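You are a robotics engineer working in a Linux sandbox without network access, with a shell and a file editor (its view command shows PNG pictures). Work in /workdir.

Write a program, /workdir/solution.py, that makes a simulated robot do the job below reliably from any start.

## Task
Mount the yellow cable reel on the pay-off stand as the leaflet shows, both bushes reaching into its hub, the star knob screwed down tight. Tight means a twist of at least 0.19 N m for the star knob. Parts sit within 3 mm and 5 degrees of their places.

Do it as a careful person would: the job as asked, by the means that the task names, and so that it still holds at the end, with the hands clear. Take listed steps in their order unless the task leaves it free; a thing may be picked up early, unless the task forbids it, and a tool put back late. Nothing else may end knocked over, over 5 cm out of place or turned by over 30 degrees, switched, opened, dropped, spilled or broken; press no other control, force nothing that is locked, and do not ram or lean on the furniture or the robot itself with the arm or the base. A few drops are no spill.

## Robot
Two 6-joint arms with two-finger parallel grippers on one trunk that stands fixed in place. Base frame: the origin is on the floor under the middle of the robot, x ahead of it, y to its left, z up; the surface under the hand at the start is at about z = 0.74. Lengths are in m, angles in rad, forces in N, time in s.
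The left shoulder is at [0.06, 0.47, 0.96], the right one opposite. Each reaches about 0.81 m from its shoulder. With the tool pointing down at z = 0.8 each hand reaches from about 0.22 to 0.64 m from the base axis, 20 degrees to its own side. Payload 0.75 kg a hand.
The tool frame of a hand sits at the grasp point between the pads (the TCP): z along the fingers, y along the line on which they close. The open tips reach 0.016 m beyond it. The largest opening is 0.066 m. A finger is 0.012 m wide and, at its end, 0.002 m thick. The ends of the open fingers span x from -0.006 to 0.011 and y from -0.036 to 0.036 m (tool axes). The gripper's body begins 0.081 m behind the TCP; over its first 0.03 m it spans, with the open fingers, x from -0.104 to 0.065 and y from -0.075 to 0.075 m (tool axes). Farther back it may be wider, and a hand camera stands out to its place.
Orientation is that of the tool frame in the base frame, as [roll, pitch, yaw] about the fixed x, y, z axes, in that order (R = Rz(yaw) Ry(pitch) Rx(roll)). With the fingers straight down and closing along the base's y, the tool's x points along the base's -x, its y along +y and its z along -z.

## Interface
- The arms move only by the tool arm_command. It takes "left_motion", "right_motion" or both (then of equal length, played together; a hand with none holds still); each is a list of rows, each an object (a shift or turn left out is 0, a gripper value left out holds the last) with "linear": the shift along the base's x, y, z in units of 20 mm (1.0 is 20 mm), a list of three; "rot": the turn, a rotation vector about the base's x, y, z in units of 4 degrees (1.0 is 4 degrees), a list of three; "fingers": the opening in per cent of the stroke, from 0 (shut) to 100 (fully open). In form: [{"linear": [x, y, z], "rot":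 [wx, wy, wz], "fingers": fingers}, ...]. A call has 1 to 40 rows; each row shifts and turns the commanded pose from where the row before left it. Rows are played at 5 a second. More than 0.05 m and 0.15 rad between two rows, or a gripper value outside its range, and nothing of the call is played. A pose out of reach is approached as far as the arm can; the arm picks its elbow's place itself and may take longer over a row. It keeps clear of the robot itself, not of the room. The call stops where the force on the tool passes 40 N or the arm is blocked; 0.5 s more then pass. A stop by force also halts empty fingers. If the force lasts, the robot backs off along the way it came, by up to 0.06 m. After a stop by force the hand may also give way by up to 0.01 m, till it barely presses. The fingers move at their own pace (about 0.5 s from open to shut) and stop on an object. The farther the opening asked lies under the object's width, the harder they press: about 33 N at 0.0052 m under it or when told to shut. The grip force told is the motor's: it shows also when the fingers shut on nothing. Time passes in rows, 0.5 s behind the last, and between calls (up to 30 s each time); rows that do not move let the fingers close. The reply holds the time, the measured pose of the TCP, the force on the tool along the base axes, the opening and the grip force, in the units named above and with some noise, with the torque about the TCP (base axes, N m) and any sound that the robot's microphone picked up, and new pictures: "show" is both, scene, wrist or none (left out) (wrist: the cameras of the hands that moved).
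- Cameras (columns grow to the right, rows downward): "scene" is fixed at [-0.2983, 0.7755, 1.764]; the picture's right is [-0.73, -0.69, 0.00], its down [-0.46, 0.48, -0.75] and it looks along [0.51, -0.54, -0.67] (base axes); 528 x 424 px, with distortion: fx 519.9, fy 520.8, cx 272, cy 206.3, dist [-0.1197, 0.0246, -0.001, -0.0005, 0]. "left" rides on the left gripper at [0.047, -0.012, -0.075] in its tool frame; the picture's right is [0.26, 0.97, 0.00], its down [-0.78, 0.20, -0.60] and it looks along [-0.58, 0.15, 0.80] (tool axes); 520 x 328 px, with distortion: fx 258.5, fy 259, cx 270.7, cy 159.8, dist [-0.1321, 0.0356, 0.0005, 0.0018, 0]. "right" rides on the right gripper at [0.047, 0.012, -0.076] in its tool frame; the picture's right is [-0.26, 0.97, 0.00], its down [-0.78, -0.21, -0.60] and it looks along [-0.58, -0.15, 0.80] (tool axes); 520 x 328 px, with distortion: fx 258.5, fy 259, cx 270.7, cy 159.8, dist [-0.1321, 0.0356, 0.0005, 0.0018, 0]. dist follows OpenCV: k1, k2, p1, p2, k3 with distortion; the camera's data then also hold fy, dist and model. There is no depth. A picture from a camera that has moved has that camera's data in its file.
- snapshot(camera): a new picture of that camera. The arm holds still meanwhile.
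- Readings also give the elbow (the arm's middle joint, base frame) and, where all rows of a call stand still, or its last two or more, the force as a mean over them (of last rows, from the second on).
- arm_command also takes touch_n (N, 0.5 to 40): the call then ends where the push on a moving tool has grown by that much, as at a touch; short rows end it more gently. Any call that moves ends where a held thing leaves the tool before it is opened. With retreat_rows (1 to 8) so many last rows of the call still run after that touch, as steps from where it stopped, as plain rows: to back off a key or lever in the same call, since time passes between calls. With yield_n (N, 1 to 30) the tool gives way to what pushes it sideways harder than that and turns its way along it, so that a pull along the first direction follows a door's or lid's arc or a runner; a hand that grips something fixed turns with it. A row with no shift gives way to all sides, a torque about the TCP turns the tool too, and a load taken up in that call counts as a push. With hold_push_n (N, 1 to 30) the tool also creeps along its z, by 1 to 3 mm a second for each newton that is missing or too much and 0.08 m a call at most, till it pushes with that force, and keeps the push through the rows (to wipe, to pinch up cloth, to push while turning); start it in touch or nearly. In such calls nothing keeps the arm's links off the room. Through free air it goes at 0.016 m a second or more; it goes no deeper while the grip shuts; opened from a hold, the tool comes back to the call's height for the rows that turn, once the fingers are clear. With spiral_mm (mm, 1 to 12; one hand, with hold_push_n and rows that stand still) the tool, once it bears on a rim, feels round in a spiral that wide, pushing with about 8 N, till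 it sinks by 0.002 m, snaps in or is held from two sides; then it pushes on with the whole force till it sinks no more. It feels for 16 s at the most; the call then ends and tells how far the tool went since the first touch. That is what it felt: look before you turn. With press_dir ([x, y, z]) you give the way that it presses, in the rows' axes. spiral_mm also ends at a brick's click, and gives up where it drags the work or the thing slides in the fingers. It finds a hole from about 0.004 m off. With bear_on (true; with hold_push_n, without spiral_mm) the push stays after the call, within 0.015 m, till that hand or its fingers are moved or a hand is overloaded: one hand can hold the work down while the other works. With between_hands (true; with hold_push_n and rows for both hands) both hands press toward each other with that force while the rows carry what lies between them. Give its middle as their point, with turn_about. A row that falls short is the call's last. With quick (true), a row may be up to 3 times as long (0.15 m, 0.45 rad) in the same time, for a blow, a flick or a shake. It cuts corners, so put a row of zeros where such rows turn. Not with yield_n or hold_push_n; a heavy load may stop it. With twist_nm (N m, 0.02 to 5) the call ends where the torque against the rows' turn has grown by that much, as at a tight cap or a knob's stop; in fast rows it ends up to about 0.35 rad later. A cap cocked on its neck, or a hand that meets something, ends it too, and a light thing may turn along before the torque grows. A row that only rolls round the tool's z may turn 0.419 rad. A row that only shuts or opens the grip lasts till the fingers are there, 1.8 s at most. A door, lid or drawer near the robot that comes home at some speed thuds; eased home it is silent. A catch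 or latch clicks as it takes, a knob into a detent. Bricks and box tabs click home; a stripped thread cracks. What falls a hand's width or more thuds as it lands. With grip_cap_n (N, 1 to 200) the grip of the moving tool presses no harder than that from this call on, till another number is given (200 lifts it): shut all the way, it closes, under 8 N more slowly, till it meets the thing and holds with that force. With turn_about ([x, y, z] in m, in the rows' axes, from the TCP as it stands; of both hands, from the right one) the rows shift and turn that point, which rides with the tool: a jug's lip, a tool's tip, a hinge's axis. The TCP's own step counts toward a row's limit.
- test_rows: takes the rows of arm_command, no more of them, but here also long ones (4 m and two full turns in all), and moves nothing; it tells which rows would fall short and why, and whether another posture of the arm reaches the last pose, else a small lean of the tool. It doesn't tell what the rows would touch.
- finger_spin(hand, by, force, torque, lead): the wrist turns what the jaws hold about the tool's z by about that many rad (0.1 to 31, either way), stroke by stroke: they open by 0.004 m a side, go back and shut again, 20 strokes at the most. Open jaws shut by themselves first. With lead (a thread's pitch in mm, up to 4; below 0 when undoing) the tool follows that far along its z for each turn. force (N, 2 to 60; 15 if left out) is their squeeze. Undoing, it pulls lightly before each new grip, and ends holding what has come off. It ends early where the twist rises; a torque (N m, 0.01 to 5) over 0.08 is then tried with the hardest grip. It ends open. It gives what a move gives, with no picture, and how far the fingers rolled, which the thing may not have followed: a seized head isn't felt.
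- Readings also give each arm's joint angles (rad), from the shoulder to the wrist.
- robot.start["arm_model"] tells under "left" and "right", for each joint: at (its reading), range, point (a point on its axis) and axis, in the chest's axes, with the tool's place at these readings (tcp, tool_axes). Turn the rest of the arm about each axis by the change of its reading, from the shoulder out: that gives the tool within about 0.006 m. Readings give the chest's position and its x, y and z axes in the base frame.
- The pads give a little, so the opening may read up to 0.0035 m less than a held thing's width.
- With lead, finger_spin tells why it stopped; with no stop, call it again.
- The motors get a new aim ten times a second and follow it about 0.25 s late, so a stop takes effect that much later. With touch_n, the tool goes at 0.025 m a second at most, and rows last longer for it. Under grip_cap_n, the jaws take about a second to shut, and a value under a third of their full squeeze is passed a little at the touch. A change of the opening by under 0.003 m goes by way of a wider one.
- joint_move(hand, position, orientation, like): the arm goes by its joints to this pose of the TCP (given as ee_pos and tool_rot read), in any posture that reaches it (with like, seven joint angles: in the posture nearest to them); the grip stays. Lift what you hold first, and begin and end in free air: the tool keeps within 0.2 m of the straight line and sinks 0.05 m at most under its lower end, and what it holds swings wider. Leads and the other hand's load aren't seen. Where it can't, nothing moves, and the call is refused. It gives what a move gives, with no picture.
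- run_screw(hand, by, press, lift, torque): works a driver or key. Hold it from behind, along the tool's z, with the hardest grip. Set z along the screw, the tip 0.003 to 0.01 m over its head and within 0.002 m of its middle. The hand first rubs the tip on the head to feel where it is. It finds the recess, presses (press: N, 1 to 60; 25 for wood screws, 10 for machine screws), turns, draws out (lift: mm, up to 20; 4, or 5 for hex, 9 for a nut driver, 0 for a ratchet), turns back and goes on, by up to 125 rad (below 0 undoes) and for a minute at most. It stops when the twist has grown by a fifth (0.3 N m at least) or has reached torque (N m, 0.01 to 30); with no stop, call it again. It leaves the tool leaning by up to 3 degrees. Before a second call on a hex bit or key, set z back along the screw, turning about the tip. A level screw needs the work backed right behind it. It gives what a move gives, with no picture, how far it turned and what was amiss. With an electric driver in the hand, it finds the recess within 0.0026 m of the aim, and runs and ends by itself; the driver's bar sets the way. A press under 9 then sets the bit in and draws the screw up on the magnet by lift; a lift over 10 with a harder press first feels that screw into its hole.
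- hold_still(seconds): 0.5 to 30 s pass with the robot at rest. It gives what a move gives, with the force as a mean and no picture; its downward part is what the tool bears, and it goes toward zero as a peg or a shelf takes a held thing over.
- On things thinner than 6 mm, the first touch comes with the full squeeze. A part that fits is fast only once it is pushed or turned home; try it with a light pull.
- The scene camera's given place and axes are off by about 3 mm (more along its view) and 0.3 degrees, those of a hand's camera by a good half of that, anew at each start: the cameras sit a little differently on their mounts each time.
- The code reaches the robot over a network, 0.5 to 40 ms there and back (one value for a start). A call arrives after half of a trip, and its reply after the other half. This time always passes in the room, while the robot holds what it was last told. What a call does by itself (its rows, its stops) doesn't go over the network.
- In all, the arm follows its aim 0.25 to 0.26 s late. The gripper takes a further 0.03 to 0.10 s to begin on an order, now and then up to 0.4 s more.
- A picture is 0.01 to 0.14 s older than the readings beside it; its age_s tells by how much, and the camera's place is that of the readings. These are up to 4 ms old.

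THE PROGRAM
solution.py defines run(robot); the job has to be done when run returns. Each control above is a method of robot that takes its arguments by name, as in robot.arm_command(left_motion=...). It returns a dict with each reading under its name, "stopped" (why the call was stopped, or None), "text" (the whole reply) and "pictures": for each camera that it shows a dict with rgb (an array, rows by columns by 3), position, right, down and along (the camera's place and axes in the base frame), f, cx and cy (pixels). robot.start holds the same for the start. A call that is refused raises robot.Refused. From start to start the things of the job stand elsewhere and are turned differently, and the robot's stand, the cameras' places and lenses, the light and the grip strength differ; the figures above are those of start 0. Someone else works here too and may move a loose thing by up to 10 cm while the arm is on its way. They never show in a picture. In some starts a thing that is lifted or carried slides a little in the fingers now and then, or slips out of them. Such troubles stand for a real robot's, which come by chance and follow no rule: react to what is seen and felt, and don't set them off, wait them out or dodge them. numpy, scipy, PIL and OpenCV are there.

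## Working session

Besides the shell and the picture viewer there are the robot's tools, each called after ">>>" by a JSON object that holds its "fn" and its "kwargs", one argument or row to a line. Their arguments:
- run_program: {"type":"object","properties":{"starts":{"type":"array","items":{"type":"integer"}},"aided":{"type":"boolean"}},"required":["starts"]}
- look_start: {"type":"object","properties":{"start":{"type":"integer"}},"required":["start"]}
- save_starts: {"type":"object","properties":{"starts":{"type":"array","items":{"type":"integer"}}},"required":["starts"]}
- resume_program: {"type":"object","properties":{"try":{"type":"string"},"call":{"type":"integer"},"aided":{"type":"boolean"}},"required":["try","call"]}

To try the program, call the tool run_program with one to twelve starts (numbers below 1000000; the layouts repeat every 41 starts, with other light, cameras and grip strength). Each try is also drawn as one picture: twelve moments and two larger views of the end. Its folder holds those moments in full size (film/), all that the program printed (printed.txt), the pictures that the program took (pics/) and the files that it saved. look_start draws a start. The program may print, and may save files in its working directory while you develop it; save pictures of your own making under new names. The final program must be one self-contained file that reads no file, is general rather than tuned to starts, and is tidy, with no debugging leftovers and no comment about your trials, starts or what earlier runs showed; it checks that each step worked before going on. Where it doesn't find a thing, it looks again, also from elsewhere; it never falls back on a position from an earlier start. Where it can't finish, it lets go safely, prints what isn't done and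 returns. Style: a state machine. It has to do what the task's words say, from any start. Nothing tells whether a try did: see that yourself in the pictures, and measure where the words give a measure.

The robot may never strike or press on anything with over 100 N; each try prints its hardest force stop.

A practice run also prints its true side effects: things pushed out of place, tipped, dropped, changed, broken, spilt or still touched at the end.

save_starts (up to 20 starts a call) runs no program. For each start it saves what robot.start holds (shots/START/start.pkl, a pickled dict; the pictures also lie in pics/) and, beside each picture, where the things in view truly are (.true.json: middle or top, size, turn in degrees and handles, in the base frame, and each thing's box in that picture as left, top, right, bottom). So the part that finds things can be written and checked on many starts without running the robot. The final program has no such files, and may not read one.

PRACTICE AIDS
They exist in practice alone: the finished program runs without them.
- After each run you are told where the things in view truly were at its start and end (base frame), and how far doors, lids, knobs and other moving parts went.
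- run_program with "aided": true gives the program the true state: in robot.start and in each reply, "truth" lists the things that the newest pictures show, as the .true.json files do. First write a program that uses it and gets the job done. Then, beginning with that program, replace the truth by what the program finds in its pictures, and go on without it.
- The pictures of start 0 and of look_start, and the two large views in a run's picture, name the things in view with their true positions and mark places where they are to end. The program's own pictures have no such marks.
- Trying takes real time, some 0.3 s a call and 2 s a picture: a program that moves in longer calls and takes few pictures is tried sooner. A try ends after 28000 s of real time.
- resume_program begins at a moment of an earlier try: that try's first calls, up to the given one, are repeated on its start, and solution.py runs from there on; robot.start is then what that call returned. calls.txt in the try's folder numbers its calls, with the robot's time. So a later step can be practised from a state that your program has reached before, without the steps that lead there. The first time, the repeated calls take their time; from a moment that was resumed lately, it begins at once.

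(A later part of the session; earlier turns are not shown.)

```bash
cd /workdir; ls; wc -l src/*.py; cat build.sh; cat exp.py | head -80
```

```text
a.py
b.py
build.sh
c.py
cal1.pkl
cal1.py
cal2.py
cal3.py
d1.py
d2.py
d3.py
d4.py
dev.py
dev_old.py
dims.py
ed.py
exp.py
exp_knob.py
exp_reel.py
exp_stack.py
fin1.py
fin2.py
fr1.py
fr2.py
fr3.py
fr4.py
geo.py
lay.pkl
lay.py
lib0.py
mont.py
pics
r1.py
r2.py
r3.py
r4.py
rooms.pkl
runs
shots
sm.py
solution.py
src
start0
sv.out
sv.py
t2.py
t3.py
t4.py
t5.py
t6.py
t7.py
t8.py
t9.py
t_core.py
tl.py
v.py
view
   89 src/10_base.py
  192 src/20_view.py
  176 src/30_shapes.py
  226 src/40_find.py
  257 src/50_arm.py
  358 src/60_plan.py
  545 src/70_job.py
 1843 total
cat src/[1-7]*.py dev.py exp.py > solution.py
RESUME=[]
def experiment(self):
    arm=self.arm
    def tell(tag,look=False):
        t=''
        if look: self.watcher.look(); t=true_of('knob',self.room.foot)
        dbg('EXP',tag,((self.held_pose()[:3,3]-self.room.foot)*1e3).round(1),'F',arm.force,'w%.1f'%(arm.opening*1e3),t)
    b=arm.bearing(self.room.foot); across=heading(b+np.pi/2); along=heading(b)
    def pose(h,a=0,c=0,turn=0): return nudged(self.over_spindle(h*MM,turn*DEG),np.r_[0,0,0,(a*along+c*across)*MM])
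    self.centre(HOVER-2*MM,0.9*MM); tell('centred',True)
    for a,c in ((0,0),(4,0),(0,4),(0,-4),(-3,0),(0,0)):
        arm.move(pose(157,a,c),0.03); arm.settle(pose(156,a,c),0.6*MM,2*MM,self.held); tell('--- hover %d %d'%(a,c),True)
        arm.move(pose(144,a,c),0.012,rest=1,free=False); tell('down',True)
        for k in (6,-6,6,0):
            arm.move(pose(144,a,k),0.012,rest=1,free=False); tell('sweep %d'%k,k==0)
    self.feel_for_bore(); tell('felt',True)
    for turn in (0,-20,-45,-80):
        h=self.held_height()/MM
        arm.move(pose(h,turn=turn),0.03,rest=1,free=False); tell('turned %d'%turn,True)
        arm.move(pose(h+10,turn=turn),0.015,rest=1,free=False); tell('pulled',True)
        up=self.held_height()/MM-h
        arm.move(pose(h-2*(up>3),turn=turn),0.015,rest=1,free=False); tell('back',True)
Job.experiment=experiment
Job.start_knob=experiment
Job.next_part=property(lambda s:s.knob)
```

```bash
cd /workdir; cat src/10_base.py src/50_arm.py
```

```text
from collections import namedtuple
from functools import partial
from itertools import islice, product, takewhile

import cv2
import numpy as np
from scipy.ndimage import gaussian_filter1d

MM = 1e-3
DEG = np.pi / 180
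UP = np.array([0.0, 0.0, 1.0])
TABLE_Z = 0.74


# ---------------------------------------------------------------- poses

def rotation(vector):
    return cv2.Rodrigues(np.asarray(vector, float))[0]


def rotation_vector(matrix):
    skew = 0.5 * (matrix - matrix.T)[[2, 0, 1], [1, 2, 0]]
    sine, cosine = np.linalg.norm(skew), 0.5 * (np.trace(matrix) - 1)
    if cosine < -0.99:
        return cv2.Rodrigues(np.ascontiguousarray(matrix))[0].ravel()
    return skew * np.arctan2(sine, cosine) / max(sine, 1e-12)


def make_pose(position=(0, 0, 0), axes=np.eye(3)):
    """A 4 x 4 pose; the axes (columns) are made exactly orthonormal."""
    u, _, v = np.linalg.svd(axes)
    pose = np.eye(4)
    pose[:3, :3], pose[:3, 3] = u @ v, position
    return pose


def upright(position, yaw=0.0):
    return make_pose(position, rotation(UP * yaw))


def inverse(pose):
    return np.linalg.inv(pose)


def apply(pose, points):
    return np.asarray(points) @ pose[:3, :3].T + pose[:3, 3]


def nudged(pose, step):
    """The pose turned by step[:3] about its own origin and shifted by step[3:]."""
    out = pose.copy()
    out[:3, :3] = rotation(step[:3]) @ pose[:3, :3]
    out[:3, 3] += step[3:]
    return out


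def raised(pose, height):
    return nudged(pose, np.r_[0, 0, 0, 0, 0, height])


def step_between(start, goal):
    """The step with nudged(start, step) == goal."""
    return np.r_[rotation_vector(goal[:3, :3] @ start[:3, :3].T), goal[:3, 3] - start[:3, 3]]


def yaw_of(pose):
    return np.arctan2(pose[1, 0], pose[0, 0])


def tilt_of(pose):
    return np.arccos(np.clip(pose[2, 2], -1, 1))


def wrapped(angle, period=2 * np.pi):
    return (angle + period / 2) % period - period / 2


def heading(angle):
    return np.stack([np.cos(angle), np.sin(angle), 0 * angle], -1)


def level_distance(a, b):
    return np.linalg.norm((np.asarray(a)[..., :2] - np.asarray(b)[..., :2]), axis=-1)


def tool_axes(yaw, lean=0.0):
    """Fingers down, then leaning so that they point toward the heading yaw."""
    return rotation(UP * yaw) @ rotation([0, -lean, 0]) @ np.diag([-1.0, 1.0, -1.0])


# ---------------------------------------------------------------- arms

class Trouble(Exception):
    """A step did not come out as planned."""


class Chain:
    """The six joints of an arm, from the model that the robot gives."""

    def __init__(self, model, chest):
        self.used = [i for i, axis in enumerate(model["axis"]) if np.linalg.norm(axis) > 0.5]
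        axes = np.array(model["axis"])[self.used] @ chest[:3, :3].T
        self.axes = axes / np.linalg.norm(axes, axis=1)[:, None]
        self.points = apply(chest, np.array(model["point"])[self.used])
        self.at = np.array(model["at"])[self.used]
        self.home = chest @ make_pose(model["tcp"], np.array(model["tool_axes"]).T)
        self.low, self.high = np.array(model["range"])[self.used].T
        self.shoulder = self.points[1]

    def forward(self, joints):
        """The tool's pose and the Jacobian (turn, then shift) at these joint angles."""
        turn, shift = np.eye(3), np.zeros(3)
        axes, points = np.empty((6, 3)), np.empty((6, 3))
        for i, change in enumerate(joints - self.at):
            axes[i], points[i] = turn @ self.axes[i], turn @ self.points[i] + shift
            turn = turn @ rotation(self.axes[i] * change)
            shift = points[i] - turn @ self.points[i]
        pose = np.eye(4)
        pose[:3, :3], pose[:3, 3] = turn @ self.home[:3, :3], turn @ self.home[:3, 3] + shift
        return pose, np.vstack([axes.T, np.cross(axes, pose[:3, 3] - points).T])

    def solve(self, goal, joints):
        """Joint angles near the given ones that reach the goal, or None."""
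        for _ in range(30):
            pose, jacobian = self.forward(joints)
            miss = step_between(pose, goal)
            if np.abs(miss).max() < 1e-6:
                return joints
            step = np.linalg.solve(jacobian.T @ jacobian + 1e-7 * np.eye(6), jacobian.T @ miss)
            joints = joints + step * min(1.0, 0.4 / np.abs(step).max())
            joints[2] = max(joints[2], ELBOW_STRAIGHT + 0.01)
        return None


ELBOW_STRAIGHT = 0.197
# Friction holds each joint back from its command by about this much.
DEAD_BAND = np.array([0.10, 0.75, 0.40, 0.12, 0.15, 0.14]) * DEG
# How far off the readings may be: joints, camera turn and shift, foot of the arm.
ERROR_SPREAD = np.r_[np.array([2, 1, 1, 3, 3, 2]) * DEG, [0.3 * DEG] * 3, [0.7 * MM] * 3, [3 * MM] * 3]
FULL_OPENING = 66 * MM
WRIST = np.array([0, 0, -0.2])
ROW_TIME, ROW_SHIFT, ROW_TURN = 0.2, 0.049, 0.148
PATH_TURN = 0.13


def rows_for(step):
    """The fewest equal rows that make this turn and shift."""
    count = int(max(np.linalg.norm(step[:3]) / ROW_TURN, np.linalg.norm(step[3:]) / ROW_SHIFT)) + 1
    return [{"linear": (step[3:] / count / 0.02).tolist(), "rot": (step[:3] / count / (4 * DEG)).tolist()}] * count


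def line(start, goal, speed):
    """Poses, one a row, that lead straight to the goal at about this speed (m/s)."""
    step = step_between(start, goal)
    count = int(max(np.linalg.norm(step[3:]) / (speed * ROW_TIME), np.linalg.norm(step[:3]) / PATH_TURN)) + 1
    return [nudged(start, step * (k + 1) / count) for k in range(count)]


def finger_row(opening):
    return {"fingers": 100 * min(opening / FULL_OPENING, 1.0)}


class HandView(View):
    """A picture from a hand, with the readings that go with it."""

    def __init__(self, picture, arm):
        super().__init__(picture, None, opening=arm.opening)
        self.arm, self.joints = arm, arm.joints
        self.place()

    def place(self):
        """Put the camera where the present calibration has it."""
        self.pose = self.arm.camera_at(self.joints, self.arm.errors)
        self.tool = self.arm.tool_at(self.joints, self.arm.errors)

    def shift(self, correction):
        self.pose, self.tool = correction @ self.pose, correction @ self.tool


class Arm:
    """One arm. All poses are true ones: the readings corrected by the estimated errors."""

    def __init__(self, robot, side):
        self.robot, self.side = robot, side
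        start = robot.start
        chest = make_pose(start["chest position"], np.array(start["chest axes"]).T)
        self.chain = Chain(start["arm_model"][side], chest)
        self.errors = np.zeros(len(ERROR_SPREAD))
        self.take(start)
        self.aim = self.joints
        self.told_mount = inverse(self.chain.forward(self.joints)[0]) @ camera_pose(start["pictures"][side])
        self.mount_information = np.eye(3) / (2 * MM) ** 2
        self.mount_shift = np.zeros(3)
        self.measure_mount(start["pictures"][side])
        # Where a part held over the spindle is seen to be, less where this arm has it.
        self.spindle_offset = np.zeros(3)
        self.laden = False

    def take(self, reply):
        """Store a reply's readings; the joints are refined from the finer tool pose."""
        roll, pitch, yaw = reply[self.side + "_tool_rot"]
        axes = rotation(UP * yaw) @ rotation([0, pitch, 0]) @ rotation([roll, 0, 0])
        told = np.array(reply[self.side + "_joint angles"])[self.chain.used]
        self.joints = self.refined(told, make_pose(reply[self.side + "_ee_pos"], axes))
        self.opening = reply[self.side + "_gripper_width"]
        self.force = np.array(reply[self.side + "_ft_force"])
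        self.torque = np.array(reply[self.side + "_torque"])
        self.stopped = reply["stopped"]

    def refined(self, joints, told_pose):
        pose, jacobian = self.chain.forward(joints)
        weight = np.array([0.3, 0.3, 0.3, 1, 1, 1])
        a, b = jacobian * weight[:, None], step_between(pose, told_pose) * weight
        return joints + np.linalg.solve(a.T @ a + 1e-4 * np.eye(6), a.T @ b)

    def tool_at(self, joints, errors):
        return nudged(self.chain.forward(joints + errors[:6])[0], np.r_[0, 0, 0, errors[12:]])

    def camera_at(self, joints, errors):
        mount = nudged(self.told_mount, errors[6:12] + np.r_[0, 0, 0, self.mount_shift])
        return self.tool_at(joints, errors) @ mount

    @property
    def pose(self):
        return self.tool_at(self.joints, self.errors)

    def joints_for(self, goal, near):
        """The joint readings at which the tool is truly at the goal, or None."""
        joints = self.chain.solve(nudged(goal, np.r_[0, 0, 0, -self.errors[12:]]), near + self.errors[:6])
        return None if joints is None else joints - self.errors[:6]

    def bearing(self, point):
        offset = np.asarray(point)[:2] - self.chain.shoulder[:2]
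        return np.arctan2(offset[1], offset[0])

    def radius(self, points):
        return level_distance(points, self.chain.shoulder)

    def stretch(self, goal):
        return np.linalg.norm(apply(goal, WRIST) - self.chain.shoulder)

    def reaches(self, goal, bend=25 * DEG):
        """Whether the goal is reached with a bent elbow and the wrist clear of its limits."""
        if not 0.2 < self.stretch(goal) < 0.61:
            return False
        wrist = apply(goal, WRIST)
        waist = self.bearing(wrist) * self.chain.axes[0, 2]
        roll = wrapped(yaw_of(goal) + np.pi - self.bearing(wrist))
        joints = self.joints_for(goal, np.array([waist, 0.4, 1.4, 0, 1.2, -roll * self.chain.axes[0, 2]]))
        return (joints is not None and joints[2] > ELBOW_STRAIGHT + bend and joints[4] > 0.3
                and abs(joints[3]) < 1.4 and np.all(joints > self.chain.low + 0.1)
                and np.all(joints < self.chain.high - 0.1))

    def command(self, rows, **options):
        self.take(self.robot.arm_command(**{self.side + "_motion": rows}, **options))
        if self.stopped or "hold_push_n" in options:
            self.aim = self.joints

    def follow(self, path, rest=0, fingers=None, free=True, **options):
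        """Play tool poses, one a row, leading each joint by its dead band.

        In free air a stop is a trouble, and what the arm misses is made up for in its next
        move; against something (free is False) neither holds.
        """
        start, joints, aim = self.joints, self.joints, self.aim
        band = DEAD_BAND * [1, 1.35 if self.laden else 1, 1, 1, 1, 1]
        lag, sense = np.clip(aim - joints, -band, band), np.zeros(6)
        rows = [] if fingers is None else [finger_row(fingers)]
        for goal in path:
            ahead = self.joints_for(goal, joints)
            if ahead is None:
                raise Trouble(f"the {self.side} hand cannot reach a pose on its way")
            sense = np.where(np.abs(ahead - joints) > 0.03 * DEG, np.sign(ahead - joints), sense)
            joints, before = ahead, self.chain.forward(aim)[0]
            aim = ahead + np.where(sense == 0, lag, sense * band)
            rows += rows_for(step_between(before, self.chain.forward(aim)[0]))
        rows += [{}] * rest
        for first in range(0, len(rows), 40):
            self.command(rows[first:first + 40], **options)
            if self.stopped and free:
                raise Trouble(f"the {self.side} arm was stopped: {self.stopped}")
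            if self.stopped:
                return
        self.aim = aim
        if free:
            moved = self.joints - start
            lag = np.where(sense == 0, np.sign(moved), sense) * band
            held_back = np.clip(aim - self.joints, -band, band)
            self.aim = self.joints + np.where(np.abs(moved) > 0.1 * DEG, lag, held_back)

    def move(self, goal, speed, **options):
        self.follow(line(self.pose, goal, speed), **options)

    def rise(self, goal, speed):
        """Lift the tool to the goal; where the arm is too short for that, it leans outward."""
        outward = np.r_[heading(self.bearing(goal[:3, 3]) - np.pi / 2) * DEG, 0, 0, 0]
        goals = [nudged(goal, outward * lean) for lean in range(30)]
        self.move(next((pose for pose in goals if self.stretch(pose) < 0.598), goal), speed)

    def settle(self, goal, within, slack, held=np.eye(4), tries=5):
        """Correct until the tool, or the pose held in it, is within and slack of its goal.

        within counts sideways and slack in height. The shoulder and the elbow stick most,
        so they are left alone where the other joints will do; a laden shoulder is never raised.
        """
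        allowed = np.r_[[1.2 * DEG] * 3, within, within, slack]
        weight = np.array([1, 1, 1, 3, 3, 1])
        for _ in range(tries):
            now = self.pose
            miss = step_between(now @ held, goal @ held) / allowed
            if max(np.linalg.norm(miss[:3]), np.linalg.norm(miss[3:5]), abs(miss[5])) < 1:
                return
            jacobian = self.chain.forward(self.joints + self.errors[:6])[1]
            jacobian[3:] += np.cross(jacobian[:3].T, now[:3, :3] @ held[:3, 3]).T
            jacobian = jacobian / allowed[:, None]
            for used in ([0, 3, 4, 5], [0, 2, 3, 4, 5], [0, 1, 2, 3, 4, 5]):
                step = np.zeros(6)
                step[used] = np.linalg.lstsq(jacobian[:, used] * weight[:, None], miss * weight, rcond=None)[0]
                if step[1] >= 0 or not self.laden:
                    change = step
                if np.abs(miss - jacobian @ change).max() < 0.6:
                    break
            self.follow([self.tool_at(self.joints + 0.8 * change, self.errors)], rest=1)

    def grip(self, opening, **options):
        self.command([finger_row(opening)], **options)

    def look(self):
        """A picture from this hand at rest."""
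        reply = self.robot.arm_command(**{self.side + "_motion": [{}]}, show="wrist")
        self.take(reply)
        picture = reply["pictures"].get(self.side) or self.robot.snapshot(camera=self.side)["pictures"][self.side]
        if self.opening > FULL_OPENING - 2 * MM:
            self.measure_mount(picture)
        return HandView(picture, self)

    def measure_mount(self, picture):
        """Find how the camera sits on its mount from the open fingers in its picture."""
        view = View(picture, nudged(self.told_mount, np.r_[0, 0, 0, self.mount_shift]))
        known = np.trace(self.mount_information) > 1e8
        spans = (2.5, 1.5) if known else (16, 10, 6, 3, 1.5)
        fit = align(view, Fingers(self.opening), np.eye(4), [1e-6] * 3 + [3 * MM] * 3, spans)
        if fit.support > 0.6:
            self.mount_information += fit.information[3:, 3:]
            self.mount_shift -= np.linalg.solve(self.mount_information, fit.information[3:, 3:] @ fit.position)
```

```bash
cd /workdir; cat src/70_job.py
```

```text
# ---------------------------------------------------------------- the job

# Where a hand looks for the stand: x, and y toward its own side.
STAND_SEARCH = [(0.44, 0.0), (0.40, 0.15), (0.55, -0.08), (0.32, -0.08), (0.55, 0.2)]
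# Distance, turn and lean of the pictures of the stand that calibrate an arm.
STAND_VIEWS = [(0.30, -35, 0), (0.30, 35, 0), (0.30, 0, -20), (0.27, 0, 25), (0.24, 0, 0)]
# Rounds of pictures of the table: x, y toward the hand's own side, distance, turn and lean.
TABLE_VIEWS = [[(0.27, 0.12, 0.33, 0, -20), (0.55, 0.28, 0.33, 0, 0), (0.40, 0.32, 0.40, 0, -10)],
               [(0.33, 0.48, 0.33, 0, -15), (0.55, 0.50, 0.35, 0, 0), (0.60, 0.12, 0.35, 0, 0),
                (0.42, 0.0, 0.38, 0, -5), (0.25, 0.0, 0.33, 0, -15), (0.36, 0.22, 0.30, 40, -10)]]
HOVER = Stand.top + 6 * MM
REEL_RELEASE = 57 * MM
KNOB_SUNK = Stand.top - 1.5 * MM
# The twist at which the knob is left, as the motors read it with their own friction.
TIGHT_TWIST = 0.6
MOST_TROUBLES, MOST_ATTEMPTS = 14, 36


class Job:
    """The state machine: each state is a method that returns the next state, or None at the end.

    calibrate -> survey -> choose -> approach -> pick -> carry -> thread -> check -> choose ...
    A part that is put down on the way goes pick -> put_down -> choose. The knob goes
    carry -> start_knob -> check -> screw <-> tighten -> inspect. The reel goes thread -> seat_reel
    -> check, and an upper bush that stays on the hub's rim check -> jiggle -> check. A trouble
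    leads to recover, a lost part to search.
    """

    def __init__(self, robot):
        self.robot = robot
        self.arms = [Arm(robot, "left"), Arm(robot, "right")]
        self.room = Room(Calibration(self.arms), make_parts())
        self.reel, self.knob = self.room.parts[2], self.room.parts[5]
        self.arm, self.plan, self.held, self.strokes = self.arms[0], None, None, None
        self.views, self.troubles, self.attempts, self.setbacks = [], 0, 0, 0

    def run(self, state):
        while state is not None:
            try:
                state = state()
            except (Trouble, self.robot.Refused) as trouble:
                print(f"Trouble: {trouble}.")
                self.troubles += 1
                spent = self.troubles > MOST_TROUBLES or self.attempts > MOST_ATTEMPTS
                state = self.give_up if spent else self.recover

    def count_attempt(self):
        self.attempts += 1
        if self.attempts > MOST_ATTEMPTS:
            raise Trouble("too many attempts")

    @property
    def next_part(self):
        return next(part for part in self.room.parts if not part.mounted)

    @property
    def part(self):
        return self.plan.part if self.plan else self.next_part

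    @property
    def watcher(self):
        return self.arms[self.arm is self.arms[0]]

    # ------------------------------------------------------------ looking

    def park(self, arm):
        travel(self.room, arm, make_pose([0.30, arm.chain.shoulder[1], 1.0], tool_axes(0.0)), speed=0.24)

    def look_at(self, arm, target, distance, turn, lean):
        """A picture of the target, or None if the hand cannot get there."""
        goal = viewpoint(arm, np.asarray(target), distance, turn * DEG, lean * DEG)
        if goal is None:
            return None
        travel(self.room, arm, goal, speed=0.24)
        return arm.look()

    def look_in_hand(self):
        """Find how the held part sits between the fingers."""
        view, body = self.arm.look(), self.part.body
        self.check_hold()
        spread = body.spread(4, 3, 3, 3)
        fit = align(view, body, self.arm.pose @ self.held, spread, (8, 5, 3, 2, 1.5, 1.5))
        if fit.support < 0.7:
            wide = align(view, body, self.arm.pose @ self.held, 2 * spread, (22, 14, 8, 5, 3, 2, 1.5))
            fit = max(fit, wide, key=lambda fit: fit.count)
        if fit.support > 0.5:
            self.held = inverse(self.arm.pose) @ fit.pose

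    def holds(self):
        return self.held is not None and abs(self.arm.opening - self.part.width) < 5 * MM

    def check_hold(self):
        if not self.holds():
            raise Trouble(f"the {self.part.name} is not in the fingers")

    def watch(self, poses=()):
        """A picture of the spindle from the free hand, placed by the stand as it shows there.

        Returns it with the test for what the working hand and the parts in these poses hide.
        """
        def hidden(points, parts=()):
            to_tool = inverse(self.arm.pose)
            covered = behind_fingers(apply(to_tool, view.eye), apply(to_tool, points), self.arm.opening, 2 * MM)
            for body, pose in parts:
                covered |= body.crossings(apply(inverse(pose), view.eye), apply(inverse(pose), points), 3 * MM)[0]
            return covered

        stack = [(part.body, part.pose) for part in self.room.parts if part.mounted] + list(poses)
        for distance, turn in ((0.34, 0), (0.38, 15), (0.38, -15)):
            view = self.look_at(self.watcher, self.room.foot + 0.05 * UP, distance, turn, 22)
            fit = view and fit_stand(view, self.room.stand, bare=False, hidden=lambda points: hidden(points, stack))
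            if fit:
                view.shift(self.room.stand @ inverse(fit.pose))
                return view, hidden
        raise Trouble("the stand does not show")

    def find_on_spindle(self, part):
        """The pose of a part that sits on the spindle, at its seat or higher up, or None."""
        seat = raised(self.room.stand, part.seat)
        view, hidden = self.watch([(part.body, seat)])
        if part.body is SPRING:
            return seat if spring_seated(view, seat) else raised(self.room.stand, Stand.shoulder)
        play = 3 if part.body is REEL else 0.7
        best = None
        for height in np.arange(part.seat, Stand.top, 4 * MM):
            guess = raised(self.room.stand, height)
            if part.body.symmetry:
                guess = search(view, part.body, guess, 1 * MM, hidden)
            fit = align(view, part.body, guess, part.body.spread(3, play, play, 2.5), (4, 3, 2, 1.5, 1.5), hidden)
            if fit.support > 0.5 and (best is None or fit.count > best.count):
                best = fit
            if fit.support > 0.7:
                break
        return best and best.pose

    # ------------------------------------------------------------ over the spindle

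    def over_spindle(self, height, turn=0.0):
        """The tool's pose that holds the part on the spindle's axis with its underside at this height."""
        place = self.room.foot + UP * height - self.arm.spindle_offset
        return holding(self.held, place, self.arm.bearing(self.room.foot) + turn)

    def held_pose(self):
        return nudged(self.arm.pose @ self.held, np.r_[0, 0, 0, self.arm.spindle_offset])

    def held_height(self):
        return self.held_pose()[2, 3] - TABLE_Z

    def threaded(self):
        return self.room.on_spindle(self.held_pose()) and self.held_height() < KNOB_SUNK

    def centre(self, height, within):
        """Bring the held part onto the spindle's axis while the other hand watches from the side."""
        arm, body = self.arm, self.part.body
        spread = body.spread(2, 3, 3 if body is REEL else 0.7, 3)
        for _ in range(4):
            arm.settle(self.over_spindle(height), 0.6 * within, 2 * MM, self.held)
            self.check_hold()
            if body is SPRING:
                return
            view, hidden = self.watch([(body, self.held_pose())])
            fit = align(view, body, self.held_pose(), spread, (7, 5, 3, 2, 1.5, 1.5), hidden,
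                        arm.bearing(self.room.foot))
            if fit.support < 0.45:
                return
            arm.spindle_offset = fit.position - (arm.pose @ self.held)[:3, 3]
            if level_distance(fit.position, self.room.foot) < within:
                return

    def lower_to(self, height):
        """Lower the held part along the spindle; tells whether it got down that far."""
        self.arm.move(self.over_spindle(height), 0.035, rest=1, free=False)
        self.check_hold()
        return self.held_height() < height + 7 * MM

    def feel_for_bore(self):
        self.arm.command([{}] * 5, hold_push_n=6, spiral_mm=4, press_dir=[0, 0, -1])
        self.check_hold()

    def lower_past(self, edge):
        """Lower the held part past an edge of the spindle at this height, by feel if it catches."""
        if not self.lower_to(edge - 13 * MM):
            self.feel_for_bore()
            if self.held_height() > edge - 3 * MM:
                raise Trouble(f"the {self.part.name} is caught on the spindle")
            self.arm.spindle_offset[:2] += (self.room.foot - self.held_pose()[:3, 3])[:2]

    def release_height(self):
        """The lowest height on the spindle at which the hand has room to let the part go."""
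        for height in np.arange(self.part.seat + 2 * MM, Stand.top - 25 * MM, 2 * MM):
            tool = self.over_spindle(height)
            gap = self.room.clearance(self.arm, tool, self.part.opening, self.part)
            if gap > 3 * MM and self.arm.reaches(tool):
                break
        return height

    def let_go(self, opening):
        """Open the fingers and lift the hand clear."""
        arm, grasp = self.arm, self.arm.pose
        arm.grip(opening)
        self.held, arm.laden = None, False
        arm.rise(raised(grasp, max(TABLE_Z + CARRY + 25 * MM - grasp[2, 3], 0.03)), 0.1)

    # ------------------------------------------------------------ states

    def calibrate(self):
        """Find the stand, and each arm's errors from several pictures of it."""
        calibration = self.room.calibration = Calibration(self.arms)
        self.views = []
        self.park(self.arms[1])
        for arm in self.arms:
            for x, y in STAND_SEARCH:
                view = self.look_at(arm, [x, y * np.sign(arm.chain.shoulder[1]), TABLE_Z + 0.02], 0.36, 0, 10)
                guess = view and Map([view]).stand()
                fit = guess is not None and fit_stand(view, guess, rough=True)
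                if fit:
                    break
            else:
                raise Trouble(f"the {arm.side} hand does not find the stand")
            calibration.add(view, fit)
            self.views.append(view)
            for distance, turn, lean in STAND_VIEWS:
                view = self.look_at(arm, self.room.foot + 0.02 * UP, distance, turn, lean)
                fit = view and fit_stand(view, self.room.stand, rough=calibration.count(arm) < 2)
                if fit:
                    calibration.add(view, fit)
                    self.views.append(view)
            if calibration.count(arm) < 4:
                raise Trouble(f"the {arm.side} hand sees too little of the stand")
            self.views += self.look_round(arm, TABLE_VIEWS[0])
        return self.survey

    def look_round(self, arm, places):
        """Pictures of the table on this arm's side; the arm ends parked."""
        side = np.sign(arm.chain.shoulder[1])
        views = [self.look_at(arm, [x, y * side, TABLE_Z], distance, turn * side, lean)
                 for x, y, distance, turn, lean in places]
        self.park(arm)
        return list(filter(None, views))

    def survey(self):
        """Find the leaflet and the parts, with more pictures if one is missing."""
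        if len(self.room.take_in(self.views)) < len(self.room.parts):
            for arm in self.arms:
                self.views += self.look_round(arm, TABLE_VIEWS[1])
            self.room.take_in(self.views)
        self.views = []
        return self.choose

    def search(self):
        """Look for a part that is not where it was: round the hand first, then all over the table."""
        part, arm = self.part, self.arm
        near = [*arm.pose[:2, 3], TABLE_Z]
        part.pose = None
        self.park(self.watcher)
        views = list(filter(None, [self.look_at(arm, near, 0.38, turn, -5) for turn in (-35, 35)]))
        if views and part in self.room.take_in(views):
            return self.choose
        for places in TABLE_VIEWS:
            views += self.look_round(arm, places) + self.look_round(self.watcher, places)
            if part in self.room.take_in(views):
                return self.choose
        print(f"The {part.name} is nowhere to be seen in a pose in which it can be taken.")
        return self.give_up

    def choose(self):
        """Plan the way of the next part."""
        self.plan = None
        if self.part.pose is None:
            return self.search
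        self.count_attempt()
        self.plan = make_plan(self.room, self.arms, self.part)
        self.arm, self.setbacks = self.plan.grip.arm, 0
        return self.approach

    def approach(self):
        """Look at the part from close by."""
        part, grip = self.part, self.plan.grip
        self.park(self.watcher)
        travel(self.room, self.arm, part.backed_off(part.grasp(part.pose[:3, 3], grip.yaw, grip.lean)))
        fit = locate(self.arm.look(), part.body, part.pose, 22 * MM)
        if fit.support < 0.5:
            raise Trouble(f"the {part.name} is not where it was")
        shift, part.pose = level_distance(fit.position, part.pose[:3, 3]), fit.pose
        return self.pick if shift < 6 * MM else self.choose

    def pick(self):
        """Grip the part and lift it a little."""
        part, arm, (_, _, lean, yaw) = self.part, self.arm, self.plan.grip
        if part is self.knob:
            yaw += knob_grip_turn(part.pose, yaw)
        grasp = part.grasp(apply(part.pose, UP * part.low) - UP * part.low, yaw, lean)
        arm.move(raised(grasp, 28 * MM), 0.08, fingers=part.opening)
        arm.settle(raised(grasp, 28 * MM), 1 * MM, 3 * MM)
        arm.move(grasp, 0.04, rest=1)
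        if arm.pose[2, 3] > grasp[2, 3] + 6 * MM:
            raise Trouble(f"the fingers do not get down to the {part.name}")
        arm.settle(grasp, 1 * MM, 1 * MM, tries=2)
        arm.grip(0.0, grip_cap_n=200)
        self.held = inverse(arm.pose) @ part.pose
        self.check_hold()
        part.pose, arm.laden = None, part.body is REEL
        if not (arm.laden and self.threaded()):
            arm.move(raised(arm.pose, 30 * MM), 0.06)
        self.look_in_hand()
        return self.onward()

    def onward(self):
        """The state that goes on with the held part; the reel is too heavy to be lifted off the spindle."""
        if self.arm.laden and self.threaded():
            return self.seat_reel
        return self.carry if self.plan.stop is None else self.put_down

    def put_down(self):
        """Set the part on the table for the next grip."""
        part, arm = self.part, self.arm

        def above(height):
            return holding(self.held, self.plan.stop + UP * height, self.plan.stop_yaw)

        travel(self.room, arm, above(30 * MM), part, self.held)
        self.look_in_hand()
        arm.move(above(8 * MM), 0.04)
        arm.settle(above(8 * MM), 3 * MM, 2 * MM, self.held, tries=2)
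        arm.move(above(0.0), 0.015, rest=1, free=False)
        self.check_hold()
        place = arm.pose @ self.held
        part.pose = upright([*place[:2, 3], TABLE_Z], yaw_of(place))
        self.let_go(part.opening)
        return self.choose

    def carry(self):
        """Bring the part over the spindle."""
        travel(self.room, self.arm, self.over_spindle(CARRY), self.part, self.held)
        if self.part.body is not SPRING:
            self.look_in_hand()
        self.arm.move(self.over_spindle(HOVER + 3 * MM), 0.04)
        return self.start_knob if self.part is self.knob else self.thread

    def thread(self):
        """Lower the part down the spindle and let it go at or just over its seat."""
        if self.part.body is REEL:
            self.arm.settle(self.over_spindle(HOVER), 1.5 * MM, 3 * MM, self.held)
            self.lower_to(REEL_RELEASE + 8 * MM)
            return self.seat_reel
        self.centre(HOVER, 1.2 * MM)
        self.lower_past(Stand.top)
        self.arm.settle(self.over_spindle(138 * MM), 0.8 * MM, 3 * MM, self.held, tries=3)
        self.lower_past(Stand.shoulder)
        self.lower_to(self.release_height())
        self.let_go(self.part.opening)
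        return self.check

    def seat_reel(self):
        """Centre the reel just over the neck of the lower bush and let it down onto it."""
        self.centre(REEL_RELEASE, 0.8 * MM)
        self.let_go(self.reel.opening)
        return self.check

    def check(self):
        """See whether the part sits in its seat; one that is stuck higher up is taken again."""
        part = self.part
        part.pose = raised(self.room.stand, part.seat)
        self.park(self.arm)
        part.pose = self.find_on_spindle(part)
        if part.pose is None:
            print(f"The {part.name} is not on the spindle.")
            return self.search
        height = part.pose[2, 3] - TABLE_Z
        if part is self.knob:
            return self.screw if height < KNOB_SUNK else self.choose
        part.mounted = height < part.seat + 2.5 * MM and tilt_of(part.pose) < 4 * DEG
        print(f"The {part.name} is {'mounted' if part.mounted else 'stuck above its seat'}.")
        if part.mounted:
            part.pose = raised(self.room.stand, part.seat)
        elif part.body is NECK_DOWN_BUSH and height < self.reel.seat + REEL.height + 2 * MM:
            return self.jiggle
        return self.choose

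    def jiggle(self):
        """Move the reel to and fro by its flange, so that the upper bush drops into its hub."""
        self.count_attempt()
        arm, grasp = plan_flange_grasp(self.room, self.arms, self.reel)
        self.arm = arm
        self.park(self.watcher)
        travel(self.room, arm, raised(grasp, 0.09))
        arm.move(raised(grasp, 30 * MM), 0.06, fingers=FLANGE_OPENING)
        arm.settle(raised(grasp, 30 * MM), 1 * MM, 3 * MM)
        arm.move(grasp, 0.03, rest=1)
        arm.settle(grasp, 1.5 * MM, 1.5 * MM, tries=3)
        arm.grip(0.0)
        if abs(arm.opening - 36 * MM) > 5 * MM:
            raise Trouble("the reel's flange is not between the fingers")
        middle = arm.pose
        for angle in np.array([0, 180, 45, 225, 90, 270, 135, 315]) * DEG:
            arm.move(nudged(middle, np.r_[0, 0, 0, heading(angle) * 3 * MM]), 0.008, free=False)
        arm.move(middle, 0.008, free=False)
        self.let_go(FLANGE_OPENING + 3 * MM)
        return self.check

    def start_knob(self):
        """Feel the knob onto the stud and give it the first part of a turn."""
        arm = self.arm
        for _ in range(6):
            self.centre(HOVER - 2 * MM, 0.9 * MM)
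            self.feel_for_bore()
            if self.held_height() < KNOB_SUNK - 0.5 * MM:
                break
            arm.move(raised(arm.pose, HOVER + 3 * MM - self.held_height()), 0.03, rest=1)
            self.look_in_hand()
        else:
            raise Trouble("the star knob does not go onto its stud")
        self.park(self.watcher)
        path = [self.over_spindle(self.held_height(), -turn * DEG) for turn in range(5, 91, 5)]
        arm.follow(list(takewhile(lambda tool: arm.reaches(tool, 40 * DEG), path)), rest=1, free=False)
        self.let_go(FULL_OPENING)
        return self.check

    def stroke(self, last, **options):
        """Turn the hand round the knob's axis from where it is to this turn."""
        first = self.hand_turn()
        turns = np.linspace(first, last, int(abs(last - first) / PATH_TURN) + 2)[1:]
        self.arm.follow([self.knob_grasp(turn) for turn in turns], **options)

    def knob_grasp(self, turn):
        return knob_grasp(self.knob, self.strokes, self.knob.pose[:3, 3], turn)

    def hand_turn(self):
        return wrapped(yaw_of(self.arm.pose) + np.pi - self.arm.bearing(self.knob.pose[:3, 3]))

    def look_at_knob(self):
        """With the open fingers round the knob, find its place and its lobes as this hand sees them."""
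        fit = locate(self.arm.look(), KNOB, self.knob.pose, 5 * MM)
        if fit.support < 0.5:
            raise Trouble("the star knob does not show between the fingers")
        self.knob.pose = upright(fit.position, yaw_of(fit.pose))

    def screw(self):
        """Turn the knob down stroke by stroke, with a light grip, until its twist rises."""
        self.count_attempt()
        self.strokes = plan_strokes(self.room, self.arms, self.knob)
        arm, _, half = self.strokes
        self.arm = arm
        self.park(self.watcher)
        travel(self.room, arm, raised(self.knob_grasp(0.0), 25 * MM))
        self.look_at_knob()
        arm.move(self.knob_grasp(0.0), 0.05)
        turned = 0.0
        while turned < 8 * 2 * np.pi:
            self.stroke(half)
            arm.settle(self.knob_grasp(half), 1.2 * MM, 2.5 * MM, tries=2)
            self.stroke(-half, fingers=0.0, free=False, twist_nm=0.2, grip_cap_n=15)
            gripped, ended, turn = abs(arm.opening - self.knob.width) < 6 * MM, arm.stopped, half - self.hand_turn()
            arm.grip(self.knob.opening)
            if not gripped:
                raise Trouble("the star knob is not between the fingers")
            turned += turn
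            self.knob.pose[2, 3] = max(self.knob.pose[2, 3] - 1.5 * MM * turn / (2 * np.pi), TABLE_Z + self.knob.seat)
            if ended:
                return self.tighten
        raise Trouble("the star knob turns without getting tight")

    def tighten(self):
        """With the hardest grip, turn the knob on in small steps until it is tight."""
        arm, half = self.arm, min(self.strokes.half, 60 * DEG)
        self.stroke(half - 15 * DEG)
        self.look_at_knob()
        first = half - 15 * DEG + knob_grip_turn(self.knob.pose, yaw_of(arm.pose) + np.pi)
        self.stroke(first)
        arm.settle(self.knob_grasp(first), 1 * MM, 2 * MM, tries=3)
        arm.grip(0.0, grip_cap_n=200)
        for turn in np.arange(first, -half, -4 * DEG)[1:]:
            arm.follow([self.knob_grasp(turn)], rest=1, free=False)
            if arm.torque[2] > TIGHT_TWIST or arm.stopped:
                break
        twist = arm.torque[2]
        self.let_go(FULL_OPENING)
        if twist > TIGHT_TWIST:
            print(f"The star knob is turned down with a twist of {twist:.2f} N m.")
            return self.inspect
        return self.screw

    def inspect(self):
        """See that the tight knob is right down, and clear the hands."""
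        pose = self.find_on_spindle(self.knob)
        if pose is None or pose[2, 3] > TABLE_Z + self.knob.seat + 2.5 * MM:
            raise Trouble("the star knob is not down in its place")
        self.knob.mounted = True
        for arm in self.arms:
            self.park(arm)
        print("The reel is mounted and the star knob is tight.")
        return None

    def recover(self):
        """After a trouble, go on with a part that is still held, or else look for it."""
        if self.room.table_top is None:
            return self.calibrate
        self.arm.command([{}])
        if self.holds():
            self.setbacks += 1
            if self.plan.stop is not None:
                self.room.barred.append(self.plan.stop)
            if self.plan.stop is not None or self.setbacks > 2:
                self.plan_spare_place()
            return self.onward()
        at_spindle = self.room.on_spindle(self.part.pose) if self.part.pose is not None else (
            level_distance(self.arm.pose[:3, 3], self.room.foot) < 40 * MM)
        self.let_go(self.arm.opening + 10 * MM)
        return self.check if at_spindle else self.search

    def give_up(self):
        """Set down what is held, clear the hands and tell what is left to do."""
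        steps = [self.set_aside] + [partial(self.park, arm) for arm in (self.arm, self.watcher)]
        for step in steps:
            try:
                step()
            except (Trouble, self.robot.Refused) as trouble:
                print(f"Trouble: {trouble}.")
        left = [part.name for part in self.room.parts if not part.mounted]
        print("Not done: " + (", ".join(left) or "clearing the hands") + ".")
        return None

    def set_aside(self):
        """Leave a held part on the spindle if it is threaded, or else on the table."""
        if self.holds() and not self.threaded():
            self.plan_spare_place()
            self.put_down()
        elif self.held is not None:
            self.let_go(self.part.opening)

    def plan_spare_place(self):
        """Change the plan so that the held part is put down at a free place."""
        for place in free_places(self.room, self.part, [self.arm]):
            grip = best_grip(self.room, self.arm, self.part, place, self.plan.grip.lean, MARGINS[1], taking=False)
            if grip:
                self.plan = self.plan._replace(stop=place[:3, 3], stop_yaw=grip.yaw)
                return
        raise Trouble(f"there is no room to put the {self.part.name} down")


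def run(robot):
    job = Job(robot)
    job.run(job.calibrate)
```

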